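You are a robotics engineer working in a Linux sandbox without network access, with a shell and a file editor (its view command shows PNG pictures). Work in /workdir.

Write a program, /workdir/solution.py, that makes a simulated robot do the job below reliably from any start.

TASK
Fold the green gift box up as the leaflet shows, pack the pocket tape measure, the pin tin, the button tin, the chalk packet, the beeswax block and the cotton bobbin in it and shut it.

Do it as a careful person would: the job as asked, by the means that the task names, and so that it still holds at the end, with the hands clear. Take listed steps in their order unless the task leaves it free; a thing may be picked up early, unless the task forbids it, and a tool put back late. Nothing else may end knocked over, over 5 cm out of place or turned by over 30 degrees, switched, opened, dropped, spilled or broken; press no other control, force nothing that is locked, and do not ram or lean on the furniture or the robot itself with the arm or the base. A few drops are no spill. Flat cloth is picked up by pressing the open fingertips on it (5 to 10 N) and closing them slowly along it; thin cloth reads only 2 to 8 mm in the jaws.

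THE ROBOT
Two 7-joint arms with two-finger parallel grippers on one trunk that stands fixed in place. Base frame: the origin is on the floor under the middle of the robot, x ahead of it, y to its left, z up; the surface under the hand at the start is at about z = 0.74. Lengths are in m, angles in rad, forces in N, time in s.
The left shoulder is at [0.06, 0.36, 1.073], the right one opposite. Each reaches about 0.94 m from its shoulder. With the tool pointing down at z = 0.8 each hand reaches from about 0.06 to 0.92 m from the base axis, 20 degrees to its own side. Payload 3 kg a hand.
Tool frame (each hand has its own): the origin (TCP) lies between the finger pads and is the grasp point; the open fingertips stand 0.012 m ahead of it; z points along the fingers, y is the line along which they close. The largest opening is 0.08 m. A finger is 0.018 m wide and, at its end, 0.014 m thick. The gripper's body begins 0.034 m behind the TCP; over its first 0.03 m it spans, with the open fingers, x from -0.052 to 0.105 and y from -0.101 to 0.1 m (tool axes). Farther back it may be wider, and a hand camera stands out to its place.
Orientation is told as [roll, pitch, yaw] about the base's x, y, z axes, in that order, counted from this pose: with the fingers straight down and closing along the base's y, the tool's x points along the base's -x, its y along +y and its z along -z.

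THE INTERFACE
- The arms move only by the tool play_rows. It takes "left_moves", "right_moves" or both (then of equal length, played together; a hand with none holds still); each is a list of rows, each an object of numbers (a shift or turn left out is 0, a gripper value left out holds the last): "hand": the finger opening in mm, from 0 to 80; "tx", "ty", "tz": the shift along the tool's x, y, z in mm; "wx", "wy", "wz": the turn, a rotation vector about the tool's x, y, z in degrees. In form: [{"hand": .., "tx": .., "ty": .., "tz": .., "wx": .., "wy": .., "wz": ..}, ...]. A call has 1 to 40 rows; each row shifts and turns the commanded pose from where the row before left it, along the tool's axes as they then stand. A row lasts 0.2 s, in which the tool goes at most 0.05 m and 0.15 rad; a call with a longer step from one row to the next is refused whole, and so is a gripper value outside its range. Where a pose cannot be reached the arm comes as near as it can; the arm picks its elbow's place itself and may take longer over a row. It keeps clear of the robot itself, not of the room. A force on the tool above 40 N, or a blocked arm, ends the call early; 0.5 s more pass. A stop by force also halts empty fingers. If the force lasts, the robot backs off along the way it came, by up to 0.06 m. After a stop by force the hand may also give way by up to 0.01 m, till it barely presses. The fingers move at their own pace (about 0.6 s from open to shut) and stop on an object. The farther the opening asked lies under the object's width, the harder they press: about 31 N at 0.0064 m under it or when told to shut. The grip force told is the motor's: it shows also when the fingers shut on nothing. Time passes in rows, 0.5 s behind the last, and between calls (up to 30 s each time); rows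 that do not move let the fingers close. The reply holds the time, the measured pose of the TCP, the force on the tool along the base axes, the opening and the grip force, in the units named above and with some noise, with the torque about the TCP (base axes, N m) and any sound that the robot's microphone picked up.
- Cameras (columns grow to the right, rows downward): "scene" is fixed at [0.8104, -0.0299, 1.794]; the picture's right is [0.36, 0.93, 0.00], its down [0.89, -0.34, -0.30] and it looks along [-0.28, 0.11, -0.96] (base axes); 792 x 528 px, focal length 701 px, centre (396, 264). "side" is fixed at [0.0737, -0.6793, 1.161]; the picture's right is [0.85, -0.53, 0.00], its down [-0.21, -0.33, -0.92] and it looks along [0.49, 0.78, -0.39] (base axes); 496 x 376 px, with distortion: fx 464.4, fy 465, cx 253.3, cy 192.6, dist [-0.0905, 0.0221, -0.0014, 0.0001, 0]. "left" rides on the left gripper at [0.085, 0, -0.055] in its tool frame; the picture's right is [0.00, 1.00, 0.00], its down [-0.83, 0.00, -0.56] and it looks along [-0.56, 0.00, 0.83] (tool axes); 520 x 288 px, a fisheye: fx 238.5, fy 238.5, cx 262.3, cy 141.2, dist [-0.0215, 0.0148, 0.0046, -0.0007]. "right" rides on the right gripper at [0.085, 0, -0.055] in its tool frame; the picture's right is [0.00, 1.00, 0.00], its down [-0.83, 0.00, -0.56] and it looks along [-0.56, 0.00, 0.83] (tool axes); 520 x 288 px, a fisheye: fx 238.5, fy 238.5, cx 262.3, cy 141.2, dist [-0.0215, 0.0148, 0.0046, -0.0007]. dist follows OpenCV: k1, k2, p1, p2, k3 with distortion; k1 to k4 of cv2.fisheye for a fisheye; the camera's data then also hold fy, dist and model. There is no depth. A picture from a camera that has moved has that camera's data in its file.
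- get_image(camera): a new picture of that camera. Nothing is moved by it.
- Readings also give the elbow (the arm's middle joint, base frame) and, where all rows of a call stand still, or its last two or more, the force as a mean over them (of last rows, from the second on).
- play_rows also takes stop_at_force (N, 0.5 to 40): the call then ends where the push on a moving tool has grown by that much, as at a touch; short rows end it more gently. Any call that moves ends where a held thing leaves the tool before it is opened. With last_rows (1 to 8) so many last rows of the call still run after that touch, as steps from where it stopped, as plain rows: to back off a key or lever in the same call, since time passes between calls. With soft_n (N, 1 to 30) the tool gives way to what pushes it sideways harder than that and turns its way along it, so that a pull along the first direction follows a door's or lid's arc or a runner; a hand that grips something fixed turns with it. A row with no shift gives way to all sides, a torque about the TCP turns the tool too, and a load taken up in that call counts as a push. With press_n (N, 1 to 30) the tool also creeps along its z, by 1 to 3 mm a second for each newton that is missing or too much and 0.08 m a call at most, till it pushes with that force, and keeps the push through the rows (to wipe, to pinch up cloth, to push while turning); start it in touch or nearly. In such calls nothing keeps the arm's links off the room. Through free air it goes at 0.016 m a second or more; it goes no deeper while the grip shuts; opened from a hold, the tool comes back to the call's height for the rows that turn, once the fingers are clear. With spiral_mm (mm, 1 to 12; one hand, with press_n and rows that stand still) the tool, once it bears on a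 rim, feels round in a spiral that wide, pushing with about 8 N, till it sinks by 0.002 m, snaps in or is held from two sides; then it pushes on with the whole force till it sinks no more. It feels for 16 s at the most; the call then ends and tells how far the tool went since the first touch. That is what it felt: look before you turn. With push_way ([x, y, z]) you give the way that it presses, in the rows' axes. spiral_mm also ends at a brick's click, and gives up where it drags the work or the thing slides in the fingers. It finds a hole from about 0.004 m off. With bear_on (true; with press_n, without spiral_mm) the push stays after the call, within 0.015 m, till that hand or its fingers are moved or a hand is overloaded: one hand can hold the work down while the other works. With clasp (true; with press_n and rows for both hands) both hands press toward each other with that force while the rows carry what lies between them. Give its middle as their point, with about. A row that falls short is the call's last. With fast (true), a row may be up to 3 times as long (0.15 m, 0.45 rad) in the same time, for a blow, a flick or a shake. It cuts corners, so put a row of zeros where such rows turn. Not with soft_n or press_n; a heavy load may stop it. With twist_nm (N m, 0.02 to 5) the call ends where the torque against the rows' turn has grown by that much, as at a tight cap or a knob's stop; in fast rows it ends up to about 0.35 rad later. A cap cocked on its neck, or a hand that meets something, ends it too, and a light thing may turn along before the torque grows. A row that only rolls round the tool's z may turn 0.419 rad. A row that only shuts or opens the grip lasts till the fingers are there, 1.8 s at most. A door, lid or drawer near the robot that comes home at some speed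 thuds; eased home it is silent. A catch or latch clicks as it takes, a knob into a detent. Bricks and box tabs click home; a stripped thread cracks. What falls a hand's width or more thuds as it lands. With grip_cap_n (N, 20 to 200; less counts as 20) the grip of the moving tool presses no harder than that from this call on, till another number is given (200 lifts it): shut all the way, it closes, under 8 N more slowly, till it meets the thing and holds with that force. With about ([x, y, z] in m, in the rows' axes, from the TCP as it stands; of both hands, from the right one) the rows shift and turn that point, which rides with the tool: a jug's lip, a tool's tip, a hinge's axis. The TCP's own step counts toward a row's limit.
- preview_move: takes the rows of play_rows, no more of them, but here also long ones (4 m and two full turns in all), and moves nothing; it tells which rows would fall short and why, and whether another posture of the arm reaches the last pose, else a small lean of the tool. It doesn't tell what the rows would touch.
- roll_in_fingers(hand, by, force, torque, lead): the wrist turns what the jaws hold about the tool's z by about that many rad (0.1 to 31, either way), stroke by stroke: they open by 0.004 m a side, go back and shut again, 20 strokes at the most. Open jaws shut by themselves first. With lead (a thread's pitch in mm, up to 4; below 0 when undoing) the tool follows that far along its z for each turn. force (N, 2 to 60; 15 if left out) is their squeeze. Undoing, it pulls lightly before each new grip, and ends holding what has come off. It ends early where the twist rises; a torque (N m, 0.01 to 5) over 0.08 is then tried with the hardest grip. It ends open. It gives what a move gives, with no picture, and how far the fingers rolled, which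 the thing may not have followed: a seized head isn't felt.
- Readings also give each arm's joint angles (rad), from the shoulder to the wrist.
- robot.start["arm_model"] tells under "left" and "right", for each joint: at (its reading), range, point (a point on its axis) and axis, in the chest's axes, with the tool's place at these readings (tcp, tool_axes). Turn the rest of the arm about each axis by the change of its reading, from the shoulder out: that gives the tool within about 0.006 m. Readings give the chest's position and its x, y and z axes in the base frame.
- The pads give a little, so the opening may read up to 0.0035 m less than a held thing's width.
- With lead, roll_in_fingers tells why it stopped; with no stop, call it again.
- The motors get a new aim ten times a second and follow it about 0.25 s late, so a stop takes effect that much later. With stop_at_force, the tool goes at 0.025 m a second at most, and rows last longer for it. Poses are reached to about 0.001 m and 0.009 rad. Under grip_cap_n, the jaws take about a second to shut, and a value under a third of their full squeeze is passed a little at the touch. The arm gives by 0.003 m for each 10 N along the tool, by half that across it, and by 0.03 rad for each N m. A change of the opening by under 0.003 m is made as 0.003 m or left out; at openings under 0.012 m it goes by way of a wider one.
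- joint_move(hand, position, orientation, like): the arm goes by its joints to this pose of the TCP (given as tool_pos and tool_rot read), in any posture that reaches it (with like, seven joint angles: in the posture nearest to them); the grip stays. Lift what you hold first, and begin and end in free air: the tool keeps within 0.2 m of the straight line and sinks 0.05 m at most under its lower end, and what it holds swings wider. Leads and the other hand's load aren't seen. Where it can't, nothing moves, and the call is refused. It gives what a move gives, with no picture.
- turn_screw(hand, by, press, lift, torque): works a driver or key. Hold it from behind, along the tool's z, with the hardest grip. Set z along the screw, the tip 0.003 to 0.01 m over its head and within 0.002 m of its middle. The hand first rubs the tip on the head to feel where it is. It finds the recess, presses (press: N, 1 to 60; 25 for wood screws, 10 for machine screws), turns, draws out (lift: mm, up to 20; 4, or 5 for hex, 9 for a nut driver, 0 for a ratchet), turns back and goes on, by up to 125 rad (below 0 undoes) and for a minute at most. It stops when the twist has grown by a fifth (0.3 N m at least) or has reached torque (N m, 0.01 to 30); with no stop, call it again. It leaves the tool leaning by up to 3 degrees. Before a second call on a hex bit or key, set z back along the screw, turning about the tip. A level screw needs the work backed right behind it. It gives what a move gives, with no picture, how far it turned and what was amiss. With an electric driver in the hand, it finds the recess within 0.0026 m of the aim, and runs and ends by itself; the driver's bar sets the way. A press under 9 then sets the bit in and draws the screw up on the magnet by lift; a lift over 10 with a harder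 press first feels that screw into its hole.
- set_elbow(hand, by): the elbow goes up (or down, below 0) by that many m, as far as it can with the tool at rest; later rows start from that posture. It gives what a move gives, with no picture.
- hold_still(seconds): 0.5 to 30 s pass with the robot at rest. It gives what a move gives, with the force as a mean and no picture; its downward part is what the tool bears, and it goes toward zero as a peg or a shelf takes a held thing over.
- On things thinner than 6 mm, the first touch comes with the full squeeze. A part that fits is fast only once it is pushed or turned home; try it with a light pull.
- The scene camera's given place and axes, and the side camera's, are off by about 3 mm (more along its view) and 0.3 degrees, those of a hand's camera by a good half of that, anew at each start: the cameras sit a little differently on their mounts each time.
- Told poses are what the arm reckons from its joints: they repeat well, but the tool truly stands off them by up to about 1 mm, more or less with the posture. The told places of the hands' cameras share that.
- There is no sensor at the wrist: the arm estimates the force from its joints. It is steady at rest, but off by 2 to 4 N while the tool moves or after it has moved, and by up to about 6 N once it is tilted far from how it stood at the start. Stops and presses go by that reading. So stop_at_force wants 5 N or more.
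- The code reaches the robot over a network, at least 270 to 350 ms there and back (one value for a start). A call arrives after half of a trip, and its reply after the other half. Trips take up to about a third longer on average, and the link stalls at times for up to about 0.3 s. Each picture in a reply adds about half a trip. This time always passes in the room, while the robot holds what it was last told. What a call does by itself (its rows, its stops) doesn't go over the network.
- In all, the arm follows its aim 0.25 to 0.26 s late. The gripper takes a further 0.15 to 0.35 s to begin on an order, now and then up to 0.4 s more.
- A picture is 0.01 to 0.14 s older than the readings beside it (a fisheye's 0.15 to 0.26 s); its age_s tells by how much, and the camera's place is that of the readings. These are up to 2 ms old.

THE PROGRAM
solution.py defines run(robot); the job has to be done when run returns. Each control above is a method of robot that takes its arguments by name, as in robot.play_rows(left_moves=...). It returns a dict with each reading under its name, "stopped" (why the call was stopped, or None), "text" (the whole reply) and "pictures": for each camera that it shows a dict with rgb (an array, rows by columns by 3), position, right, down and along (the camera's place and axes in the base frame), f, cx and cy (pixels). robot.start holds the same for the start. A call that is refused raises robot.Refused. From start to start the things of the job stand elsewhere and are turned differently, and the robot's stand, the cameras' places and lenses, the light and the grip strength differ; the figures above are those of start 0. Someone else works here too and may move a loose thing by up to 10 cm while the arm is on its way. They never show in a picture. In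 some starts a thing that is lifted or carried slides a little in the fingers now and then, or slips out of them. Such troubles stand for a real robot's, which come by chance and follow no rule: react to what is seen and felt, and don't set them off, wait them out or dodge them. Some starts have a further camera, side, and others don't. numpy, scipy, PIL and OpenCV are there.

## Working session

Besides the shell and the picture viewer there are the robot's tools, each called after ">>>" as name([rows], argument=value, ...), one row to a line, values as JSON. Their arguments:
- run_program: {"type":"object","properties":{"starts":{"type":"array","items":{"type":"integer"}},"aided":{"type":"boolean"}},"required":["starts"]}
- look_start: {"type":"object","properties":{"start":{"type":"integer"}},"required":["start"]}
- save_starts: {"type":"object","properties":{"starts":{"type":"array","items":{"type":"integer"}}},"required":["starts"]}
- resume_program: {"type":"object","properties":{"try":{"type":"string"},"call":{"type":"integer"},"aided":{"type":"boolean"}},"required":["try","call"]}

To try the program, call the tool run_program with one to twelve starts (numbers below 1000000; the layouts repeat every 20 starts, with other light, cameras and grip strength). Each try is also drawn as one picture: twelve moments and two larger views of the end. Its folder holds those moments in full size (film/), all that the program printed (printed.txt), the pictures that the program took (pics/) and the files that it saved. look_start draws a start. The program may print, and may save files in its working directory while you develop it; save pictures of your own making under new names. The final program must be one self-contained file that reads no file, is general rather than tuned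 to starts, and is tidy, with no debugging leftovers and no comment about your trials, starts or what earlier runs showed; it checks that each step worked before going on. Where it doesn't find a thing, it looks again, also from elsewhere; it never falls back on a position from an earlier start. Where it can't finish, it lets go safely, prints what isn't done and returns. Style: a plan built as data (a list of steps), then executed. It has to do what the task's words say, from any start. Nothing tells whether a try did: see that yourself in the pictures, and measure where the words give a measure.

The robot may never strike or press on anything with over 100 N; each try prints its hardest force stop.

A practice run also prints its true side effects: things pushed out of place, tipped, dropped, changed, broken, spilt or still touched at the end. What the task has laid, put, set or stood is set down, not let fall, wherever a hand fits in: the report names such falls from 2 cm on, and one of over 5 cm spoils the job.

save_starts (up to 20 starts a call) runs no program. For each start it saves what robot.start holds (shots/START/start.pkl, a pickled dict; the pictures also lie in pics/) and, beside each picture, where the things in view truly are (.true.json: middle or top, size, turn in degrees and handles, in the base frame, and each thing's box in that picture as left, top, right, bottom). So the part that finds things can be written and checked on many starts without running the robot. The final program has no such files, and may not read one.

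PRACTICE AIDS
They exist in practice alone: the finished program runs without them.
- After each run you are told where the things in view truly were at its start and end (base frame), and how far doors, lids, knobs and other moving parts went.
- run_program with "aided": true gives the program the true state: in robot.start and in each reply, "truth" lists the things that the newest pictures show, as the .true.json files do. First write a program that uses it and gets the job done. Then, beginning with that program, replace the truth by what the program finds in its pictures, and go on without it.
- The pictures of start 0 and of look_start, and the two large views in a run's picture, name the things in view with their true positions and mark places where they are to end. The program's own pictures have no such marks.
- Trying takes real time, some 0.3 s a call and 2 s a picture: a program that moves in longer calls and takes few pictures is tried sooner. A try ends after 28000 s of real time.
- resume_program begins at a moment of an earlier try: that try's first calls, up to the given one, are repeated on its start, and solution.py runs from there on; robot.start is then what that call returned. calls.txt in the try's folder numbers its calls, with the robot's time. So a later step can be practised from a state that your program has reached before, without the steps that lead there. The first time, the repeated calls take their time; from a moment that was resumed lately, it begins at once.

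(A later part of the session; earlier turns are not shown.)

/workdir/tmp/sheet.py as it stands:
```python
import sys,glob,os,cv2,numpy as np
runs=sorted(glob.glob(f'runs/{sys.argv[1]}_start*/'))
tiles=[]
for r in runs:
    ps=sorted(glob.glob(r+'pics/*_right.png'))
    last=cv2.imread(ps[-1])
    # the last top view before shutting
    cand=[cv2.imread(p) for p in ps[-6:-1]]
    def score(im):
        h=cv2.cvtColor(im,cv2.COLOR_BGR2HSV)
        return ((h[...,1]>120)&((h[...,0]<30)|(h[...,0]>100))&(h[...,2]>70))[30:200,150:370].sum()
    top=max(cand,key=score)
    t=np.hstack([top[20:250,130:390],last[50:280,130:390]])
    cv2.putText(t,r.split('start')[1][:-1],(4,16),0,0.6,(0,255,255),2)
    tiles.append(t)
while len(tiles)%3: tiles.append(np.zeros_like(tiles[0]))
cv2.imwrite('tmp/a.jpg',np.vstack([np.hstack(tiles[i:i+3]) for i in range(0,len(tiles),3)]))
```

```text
truly, at the start (base frame, m): green gift box middle [0.602, 0.271, 0.741], turned 30.0 degrees; pocket tape measure middle [0.636, -0.077, 0.749], turned 81.0 degrees; green gift box inside top [0.601, 0.272, 0.743], turned 30.0 degrees; pin tin middle [0.776, -0.123, 0.748], turned 25.0 degrees; button tin middle [0.561, -0.007, 0.749], turned 72.0 degrees; chalk packet middle [0.719, 0.041, 0.748], turned -55.0 degrees; beeswax block middle [0.819, -0.049, 0.749], turned 16.0 degrees; cotton bobbin middle [0.691, -0.161, 0.749], turned -66.0 degrees; green gift box left side middle [0.501, 0.212, 0.741], turned to 0.0 degrees (shut 90.0, open 0.0); green gift box left back ear middle [0.448, 0.304, 0.741], turned to 0.0 degrees (shut 90.0, open 0.0); green gift box back wall middle [0.548, 0.363, 0.741], turned to -0.0 degrees (shut 90.0, open 0.0); green gift box left front ear middle [0.555,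 0.119, 0.741], turned to -0.0 degrees (shut 90.0, open 0.0); green gift box front wall middle [0.656, 0.178, 0.741], turned to -0.0 degrees (shut 90.0, open 0.0); green gift box left lid wing middle [0.403, 0.4, 0.741], turned to 0.0 degrees (shut 90.0, open 0.0); green gift box wall top middle [0.67, 0.154, 0.741], turned to -0.0 degrees (shut 90.0, open 0.0); green gift box lid middle [0.497, 0.451, 0.741], turned to -0.0 degrees (shut 90.0, open 0.0)
truly, at the end (base frame, m): green gift box middle [0.54, 0.133, 0.741], turned 7.0 degrees; pocket tape measure middle [0.492, 0.097, 0.752], turned 84.0 degrees; green gift box inside top [0.54, 0.134, 0.743], turned 7.0 degrees; pin tin middle [0.477, 0.163, 0.751], turned 97.0 degrees; button tin middle [0.595, 0.107, 0.752], turned 80.0 degrees; chalk packet middle [0.591, 0.176, 0.751], turned -83.0 degrees; beeswax block middle [0.532, 0.175, 0.752], turned 97.0 degrees; cotton bobbin middle [0.545, 0.111, 0.752], turned -72.0 degrees; green gift box wall top middle [0.549, 0.055, 0.792], turned to 81.9 degrees (shut 90.0, open 0.0); green gift box front wall middle [0.55, 0.051, 0.767], turned to 89.5 degrees (shut 90.0, open 0.0); green gift box inner wall middle [0.549, 0.059, 0.768], turned to 97.2 degrees (shut 90.0, open 0.0); green gift box lid flap middle [0.548, 0.063, 0.766], turned to 85.5 degrees (shut 90.0, open 0.0); green gift box left front ear middle [0.487, 0.047, 0.767], turned to 89.6 degrees (shut 90.0, open 0.0); green gift box right front ear middle [0.611, 0.062, 0.767], turned to 89.6 degrees (shut 90.0, open 0.0); green gift box lid middle [0.539, 0.14, 0.789], turned to 94.3 degrees (shut 90.0, open 0.0); green gift box left lid wing middle [0.453, 0.127, 0.77], turned to 89.9 degrees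 (shut 90.0, open 0.0)
truly, parts that move: green gift box left side turns from 90 (shut) to 0 (open) degrees: 0 at the start, 0 to 139.2 on the way, 89.6 at the end; green gift box left back ear turns from 90 (shut) to 0 (open) degrees: 0 at the start, -6.8 to 146.6 on the way, 89.4 at the end; green gift box back wall turns from 90 (shut) to 0 (open) degrees: -0 at the start, -1.1 to 90.5 on the way, 87.6 at the end; green gift box left front ear turns from 90 (shut) to 0 (open) degrees: -0 at the start, -6.7 to 138.4 on the way, 89.6 at the end; green gift box front wall turns from 90 (shut) to 0 (open) degrees: -0 at the start, -0 to 93.3 on the way, 89.5 at the end; green gift box left lid wing turns from 90 (shut) to 0 (open) degrees: 0 at the start, -1 to 153.9 on the way, 89.9 at the end; green gift box wall top turns from 90 (shut) to 0 (open) degrees: -0 at the start, -0 to 95.4 on the way, 81.9 at the end; green gift box lid turns from 90 (shut) to 0 (open) degrees: -0 at the start, -0 to 94.3 on the way, 94.3 at the end
The box is folded, packed and shut.

start 615: the program ran to its end; ended at 1001 s after 404 calls; force stops 1, the hardest at 40 N; side effects: none; picture: runs/098_start615/film.png
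truly, at the start (base frame, m): green gift box middle [0.637, 0.104, 0.741], turned 8.0 degrees; pocket tape measure middle [0.667, -0.345, 0.749], turned -119.0 degrees; green gift box inside top [0.637, 0.106, 0.743], turned 8.0 degrees; pin tin middle [0.56, -0.366, 0.748], turned 78.0 degrees; button tin middle [0.505, -0.202, 0.749], turned 118.0 degrees; chalk packet middle [0.435, -0.337, 0.748], turned 167.0 degrees; beeswax block middle [0.651, -0.172, 0.749], turned -89.0 degrees; cotton bobbin middle [0.714, -0.27, 0.749], turned -9.0 degrees; green gift box back wall middle [0.622, 0.21, 0.741], turned to -0.0 degrees (shut 90.0, open 0.0); green gift box left back ear middle [0.507, 0.193, 0.741], turned to 0.0 degrees (shut 90.0, open 0.0); green gift box left side middle [0.521, 0.088, 0.741], turned to 0.0 degrees (shut 90.0, open 0.0); green gift box right back ear middle [0.737, 0.226, 0.741], turned to 0.0 degrees (shut 90.0, open 0.0); green gift box right side middle [0.752, 0.12, 0.741], turned to 0.0 degrees (shut 90.0, open 0.0); green gift box lid middle [0.608, 0.31, 0.741], turned to 0.0 degrees (shut 90.0, open 0.0); green gift box front wall middle [0.652, -0.002, 0.741], turned to -0.0 degrees (shut 90.0, open 0.0); leaflet middle [0.905, 0.13, 0.873], turned -84.0 degrees
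truly, at the end (base frame, m): green gift box middle [0.555, 0.049, 0.741], turned 2.0 degrees; pocket tape measure middle [0.506, 0.019, 0.752], turned -114.0 degrees; green gift box inside top [0.555, 0.05, 0.743], turned 2.0 degrees; pin tin middle [0.497, 0.084, 0.751], turned 92.0 degrees; button tin middle [0.61, 0.019, 0.752], turned 119.0 degrees; chalk packet middle [0.608, 0.089, 0.751], turned -88.0 degrees; beeswax block middle [0.552, 0.09, 0.752], turned -88.0 degrees; cotton bobbin middle [0.558, 0.03, 0.752], turned -9.0 degrees; green gift box wall top middle [0.558, -0.03, 0.792], turned to 83.4 degrees (shut 90.0, open 0.0); green gift box front wall middle [0.558, -0.033, 0.767], turned to 89.5 degrees (shut 90.0, open 0.0); green gift box inner wall middle [0.558, -0.026, 0.768], turned to 95.7 degrees (shut 90.0, open 0.0); green gift box lid flap middle [0.558, -0.022, 0.767], turned to 85.9 degrees (shut 90.0, open 0.0); green gift box left front ear middle [0.496, -0.032, 0.767], turned to 89.6 degrees (shut 90.0, open 0.0); green gift box right front ear middle [0.621, -0.027, 0.767], turned to 89.6 degrees (shut 90.0, open 0.0); green gift box lid middle [0.555, 0.056, 0.789], turned to 93.9 degrees (shut 90.0, open 0.0); green gift box left lid wing middle [0.471, 0.05, 0.77], turned to 98.6 degrees (shut 90.0, open 0.0)
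truly, parts that move: green gift box back wall turns from 90 (shut) to 0 (open) degrees: -0 at the start, -0.8 to 90.5 on the way, 87.7 at the end; green gift box left back ear turns from 90 (shut) to 0 (open) degrees: 0 at the start, -9.9 to 144.4 on the way, 89.7 at the end; green gift box left side turns from 90 (shut) to 0 (open) degrees: 0 at the start, 0 to 140.8 on the way, 89.5 at the end; green gift box right back ear turns from 90 (shut) to 0 (open) degrees: 0 at the start, -6.8 to 144.7 on the way, 89.4 at the end; green gift box right side turns from 90 (shut) to 0 (open) degrees: 0 at the start, 0 to 139.3 on the way, 89.5 at the end; green gift box lid turns from 90 (shut) to 0 (open) degrees: 0 at the start, -0.1 to 93.9 on the way, 93.9 at the end; green gift box front wall turns from 90 (shut) to 0 (open) degrees: -0 at the start, -0 to 92.3 on the way, 89.5 at the end; green gift box left lid wing turns from 90 (shut) to 0 (open) degrees: 0 at the start, 0 to 168.5 on the way, 98.6 at the end
The box is folded, packed and shut.

start 616: the program ran to its end; ended at 1048 s after 434 calls; force stops 0; side effects: none; picture: runs/098_start616/film.png
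truly, at the start (base frame, m): green gift box middle [0.509, 0.208, 0.741], turned 19.0 degrees; pocket tape measure middle [0.35, -0.023, 0.749], turned -114.0 degrees; green gift box inside top [0.509, 0.209, 0.743], turned 19.0 degrees; pin tin middle [0.459, -0.241, 0.748], turned -135.0 degrees; button tin middle [0.349, -0.13, 0.749], turned 118.0 degrees; chalk packet middle [0.636, -0.178, 0.748], turned 127.0 degrees; beeswax block middle [0.524, -0.093, 0.749], turned -106.0 degrees; cotton bobbin middle [0.442, -0.161, 0.749], turned 69.0 degrees; leaflet middle [0.771, 0.28, 0.873], turned -83.0 degrees; green gift box right side middle [0.62, 0.246, 0.741], turned to 0.0 degrees (shut 90.0, open 0.0); green gift box right front ear middle [0.654, 0.144, 0.741], turned to -0.0 degrees (shut 90.0, open 0.0); green gift box right back ear middle [0.585, 0.346, 0.741], turned to 0.0 degrees (shut 90.0, open 0.0); green gift box front wall middle [0.544, 0.107, 0.741], turned to -0.0 degrees (shut 90.0, open 0.0); green gift box back wall middle [0.475, 0.309, 0.741], turned to -0.0 degrees (shut 90.0, open 0.0); green gift box wall top middle [0.553, 0.08, 0.741], turned to -0.0 degrees (shut 90.0, open 0.0); green gift box inner wall middle [0.562, 0.053, 0.741], turned to -0.0 degrees (shut 90.0, open 0.0)
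truly, at the end (base frame, m): green gift box middle [0.45, 0.153, 0.741], turned 4.0 degrees; pocket tape measure middle [0.404, 0.122, 0.752], turned -113.0 degrees; green gift box inside top [0.45, 0.155, 0.743], turned 4.0 degrees; pin tin middle [0.392, 0.186, 0.751], turned -86.0 degrees; button tin middle [0.507, 0.124, 0.752], turned 121.0 degrees; chalk packet middle [0.505, 0.193, 0.751], turned -86.0 degrees; beeswax block middle [0.448, 0.192, 0.752], turned -86.0 degrees; cotton bobbin middle [0.451, 0.133, 0.752], turned 66.0 degrees; green gift box wall top middle [0.455, 0.075, 0.792], turned to 81.6 degrees (shut 90.0, open 0.0); green gift box front wall middle [0.455, 0.071, 0.767], turned to 89.5 degrees (shut 90.0, open 0.0); green gift box inner wall middle [0.455, 0.078, 0.768], turned to 97.5 degrees (shut 90.0, open 0.0); green gift box lid flap middle [0.455, 0.083, 0.767], turned to 85.9 degrees (shut 90.0, open 0.0); green gift box right front ear middle [0.517, 0.079, 0.767], turned to 89.6 degrees (shut 90.0, open 0.0); green gift box left front ear middle [0.393, 0.071, 0.767], turned to 89.6 degrees (shut 90.0, open 0.0); green gift box lid middle [0.45, 0.16, 0.789], turned to 93.9 degrees (shut 90.0, open 0.0); green gift box left lid wing middle [0.366, 0.152, 0.77], turned to 98.2 degrees (shut 90.0, open 0.0)
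truly, parts that move: green gift box right side turns from 90 (shut) to 0 (open) degrees: 0 at the start, 0 to 139.6 on the way, 89.5 at the end; green gift box right front ear turns from 90 (shut) to 0 (open) degrees: -0 at the start, -7.1 to 140 on the way, 89.6 at the end; green gift box right back ear turns from 90 (shut) to 0 (open) degrees: 0 at the start, -7.4 to 143.1 on the way, 89.6 at the end; green gift box front wall turns from 90 (shut) to 0 (open) degrees: -0 at the start, -0 to 92.1 on the way, 89.5 at the end; green gift box back wall turns from 90 (shut) to 0 (open) degrees: -0 at the start, -0.4 to 90.5 on the way, 87.6 at the end; green gift box wall top turns from 90 (shut) to 0 (open) degrees: -0 at the start, -0 to 96.9 on the way, 81.6 at the end; green gift box inner wall turns from 90 (shut) to 0 (open) degrees: -0 at the start, -0 to 100.5 on the way, 97.5 at the end; green gift box left back ear turns from 90 (shut) to 0 (open) degrees: 0 at the start, -10.3 to 142.8 on the way, 89.5 at the end
pack the pin tin: stopped in row 10 (right hand): the held thing left the tool; the commanded pose is now the measured one
The box is folded, packed and shut.

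start 617: the program ran to its end; ended at 1054 s after 414 calls; force stops 0; side effects: none; picture: runs/098_start617/film.png
truly, at the start (base frame, m): green gift box middle [0.465, 0.271, 0.741], turned -9.0 degrees; pocket tape measure middle [0.713, -0.114, 0.749], turned -101.0 degrees; green gift box inside top [0.465, 0.272, 0.743], turned -9.0 degrees; pin tin middle [0.597, 0.062, 0.748], turned -83.0 degrees; button tin middle [0.535, -0.146, 0.749], turned -107.0 degrees; chalk packet middle [0.636, -0.05, 0.748], turned -146.0 degrees; beeswax block middle [0.721, 0.155, 0.749], turned -69.0 degrees; cotton bobbin middle [0.683, 0.023, 0.749], turned 108.0 degrees; green gift box right back ear middle [0.596, 0.358, 0.741], turned to 0.0 degrees (shut 90.0, open 0.0); green gift box back wall middle [0.481, 0.376, 0.741], turned to -0.0 degrees (shut 90.0, open 0.0); green gift box right side middle [0.58, 0.253, 0.741], turned to 0.0 degrees (shut 90.0, open 0.0); green gift box right lid wing middle [0.602, 0.464, 0.741], turned to 0.0 degrees (shut 90.0, open 0.0); green gift box lid middle [0.496, 0.477, 0.741], turned to 0.0 degrees (shut 90.0, open 0.0); green gift box left back ear middle [0.366, 0.393, 0.741], turned to 0.0 degrees (shut 90.0, open 0.0); green gift box right front ear middle [0.564, 0.147, 0.741], turned to -0.0 degrees (shut 90.0, open 0.0); green gift box left lid wing middle [0.391, 0.496, 0.741], turned to 0.0 degrees (shut 90.0, open 0.0)
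truly, at the end (base frame, m): green gift box middle [0.441, 0.138, 0.741], turned -3.0 degrees; pocket tape measure middle [0.389, 0.112, 0.752], turned -101.0 degrees; green gift box inside top [0.441, 0.14, 0.743], turned -3.0 degrees; pin tin middle [0.385, 0.178, 0.751], turned -93.0 degrees; button tin middle [0.493, 0.103, 0.752], turned -102.0 degrees; chalk packet middle [0.499, 0.171, 0.751], turned -93.0 degrees; beeswax block middle [0.444, 0.179, 0.752], turned -93.0 degrees; cotton bobbin middle [0.438, 0.116, 0.752], turned 114.0 degrees; green gift box wall top middle [0.437, 0.06, 0.792], turned to 83.0 degrees (shut 90.0, open 0.0); green gift box front wall middle [0.437, 0.057, 0.767], turned to 89.5 degrees (shut 90.0, open 0.0); green gift box inner wall middle [0.437, 0.064, 0.768], turned to 96.2 degrees (shut 90.0, open 0.0); green gift box lid flap middle [0.437, 0.068, 0.769], turned to 86.6 degrees (shut 90.0, open 0.0); green gift box left front ear middle [0.374, 0.063, 0.767], turned to 89.6 degrees (shut 90.0, open 0.0); green gift box right front ear middle [0.499, 0.057, 0.767], turned to 89.6 degrees (shut 90.0, open 0.0); green gift box lid middle [0.441, 0.145, 0.791], turned to 93.1 degrees (shut 90.0, open 0.0); green gift box left lid wing middle [0.357, 0.147, 0.771], turned to 99.2 degrees (shut 90.0, open 0.0)
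truly, parts that move: green gift box right back ear turns from 90 (shut) to 0 (open) degrees: 0 at the start, -6.9 to 145.2 on the way, 89.6 at the end; green gift box back wall turns from 90 (shut) to 0 (open) degrees: -0 at the start, -5.6 to 90.5 on the way, 87.6 at the end; green gift box right side turns from 90 (shut) to 0 (open) degrees: 0 at the start, 0 to 139.4 on the way, 89.3 at the end; green gift box right lid wing turns from 90 (shut) to 0 (open) degrees: 0 at the start, 0 to 158.3 on the way, 92.8 at the end; green gift box lid turns from 90 (shut) to 0 (open) degrees: 0 at the start, 0 to 93.1 on the way, 93.1 at the end; green gift box left back ear turns from 90 (shut) to 0 (open) degrees: 0 at the start, -8.8 to 143.9 on the way, 89.6 at the end; green gift box right front ear turns from 90 (shut) to 0 (open) degrees: -0 at the start, -6.7 to 138.7 on the way, 89.6 at the end; green gift box left lid wing turns from 90 (shut) to 0 (open) degrees: 0 at the start, 0 to 169.2 on the way, 99.2 at the end
The box is folded, packed and shut.
```

```bash
cd /workdir; python tmp/sheet.py 098; cmp solution.py runs/098_start617/solution.py && echo same; grep -nE "open\(|truth|pickle|imwrite|\.save|os\.|sys\." solution.py; cat runs/098_start*/printed.txt | cut -c1-110 | sort | uniq -c
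```

```text
same
     12 The box is folded, packed and shut.
      1 fold the front wall over the ears: stopped in row 3 (left hand): the force on the tool passed its limit at 40 
      1 pack the chalk packet: stopped in row 2 (right hand): the held thing left the tool; the commanded pose is now 
      1 pack the chalk packet: stopped in row 4 (right hand): the held thing left the tool; the commanded pose is now 
      1 pack the chalk packet: stopped in row 9 (right hand): the held thing left the tool; the commanded pose is now 
      1 pack the pin tin: stopped in row 10 (right hand): the held thing left the tool; the commanded pose is now the 
      1 pack the pin tin: stopped in row 4 (right hand): the held thing left the tool; the commanded pose is now the m
```

View /workdir/tmp/a.jpg

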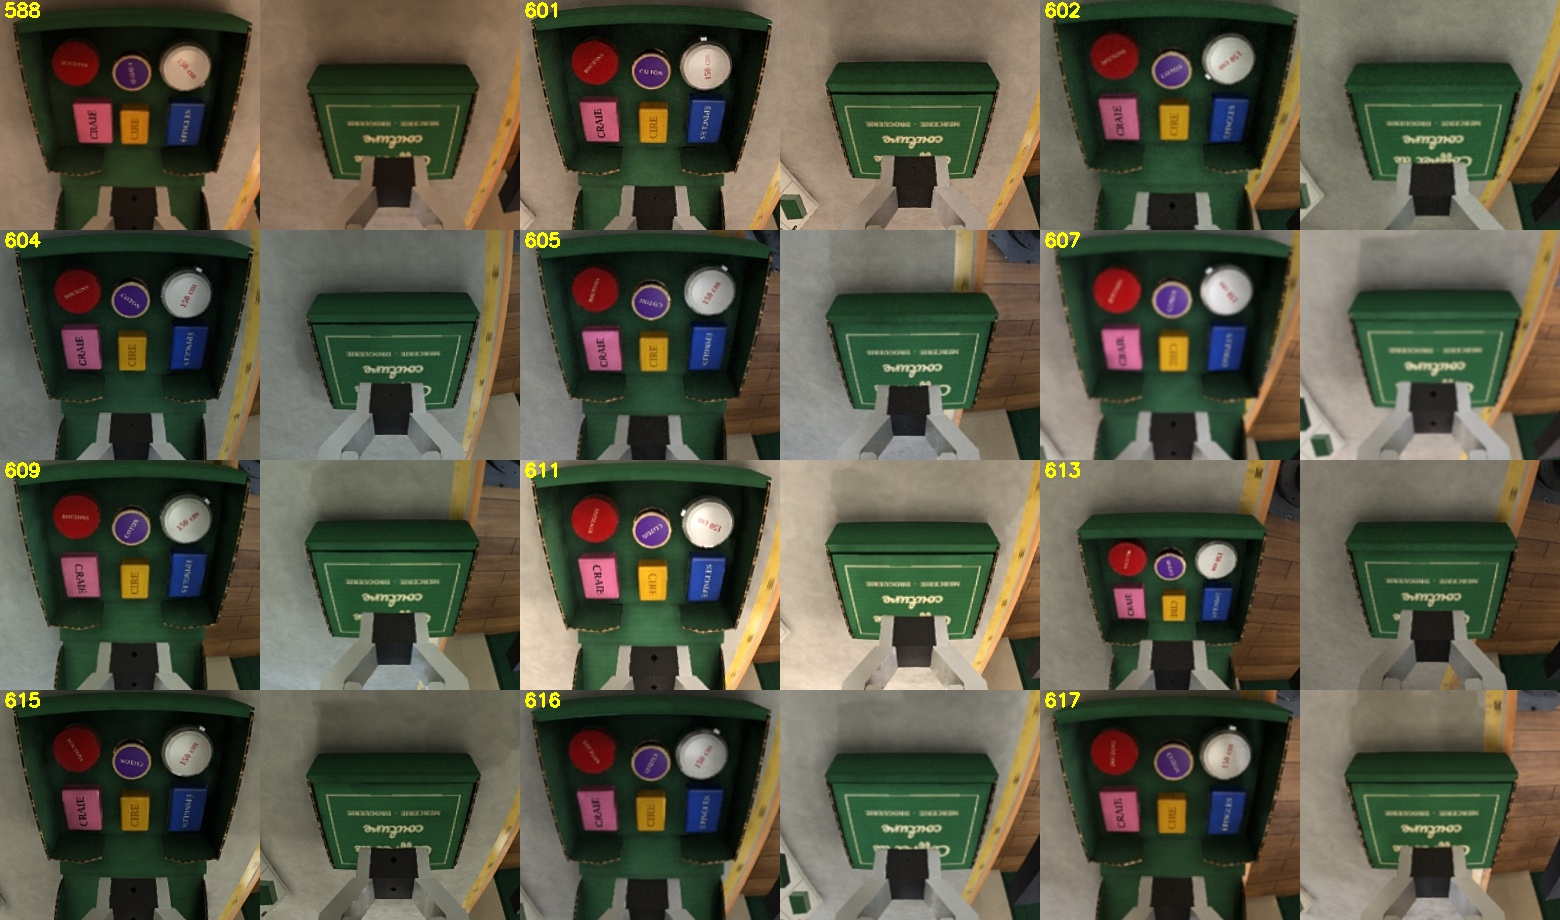

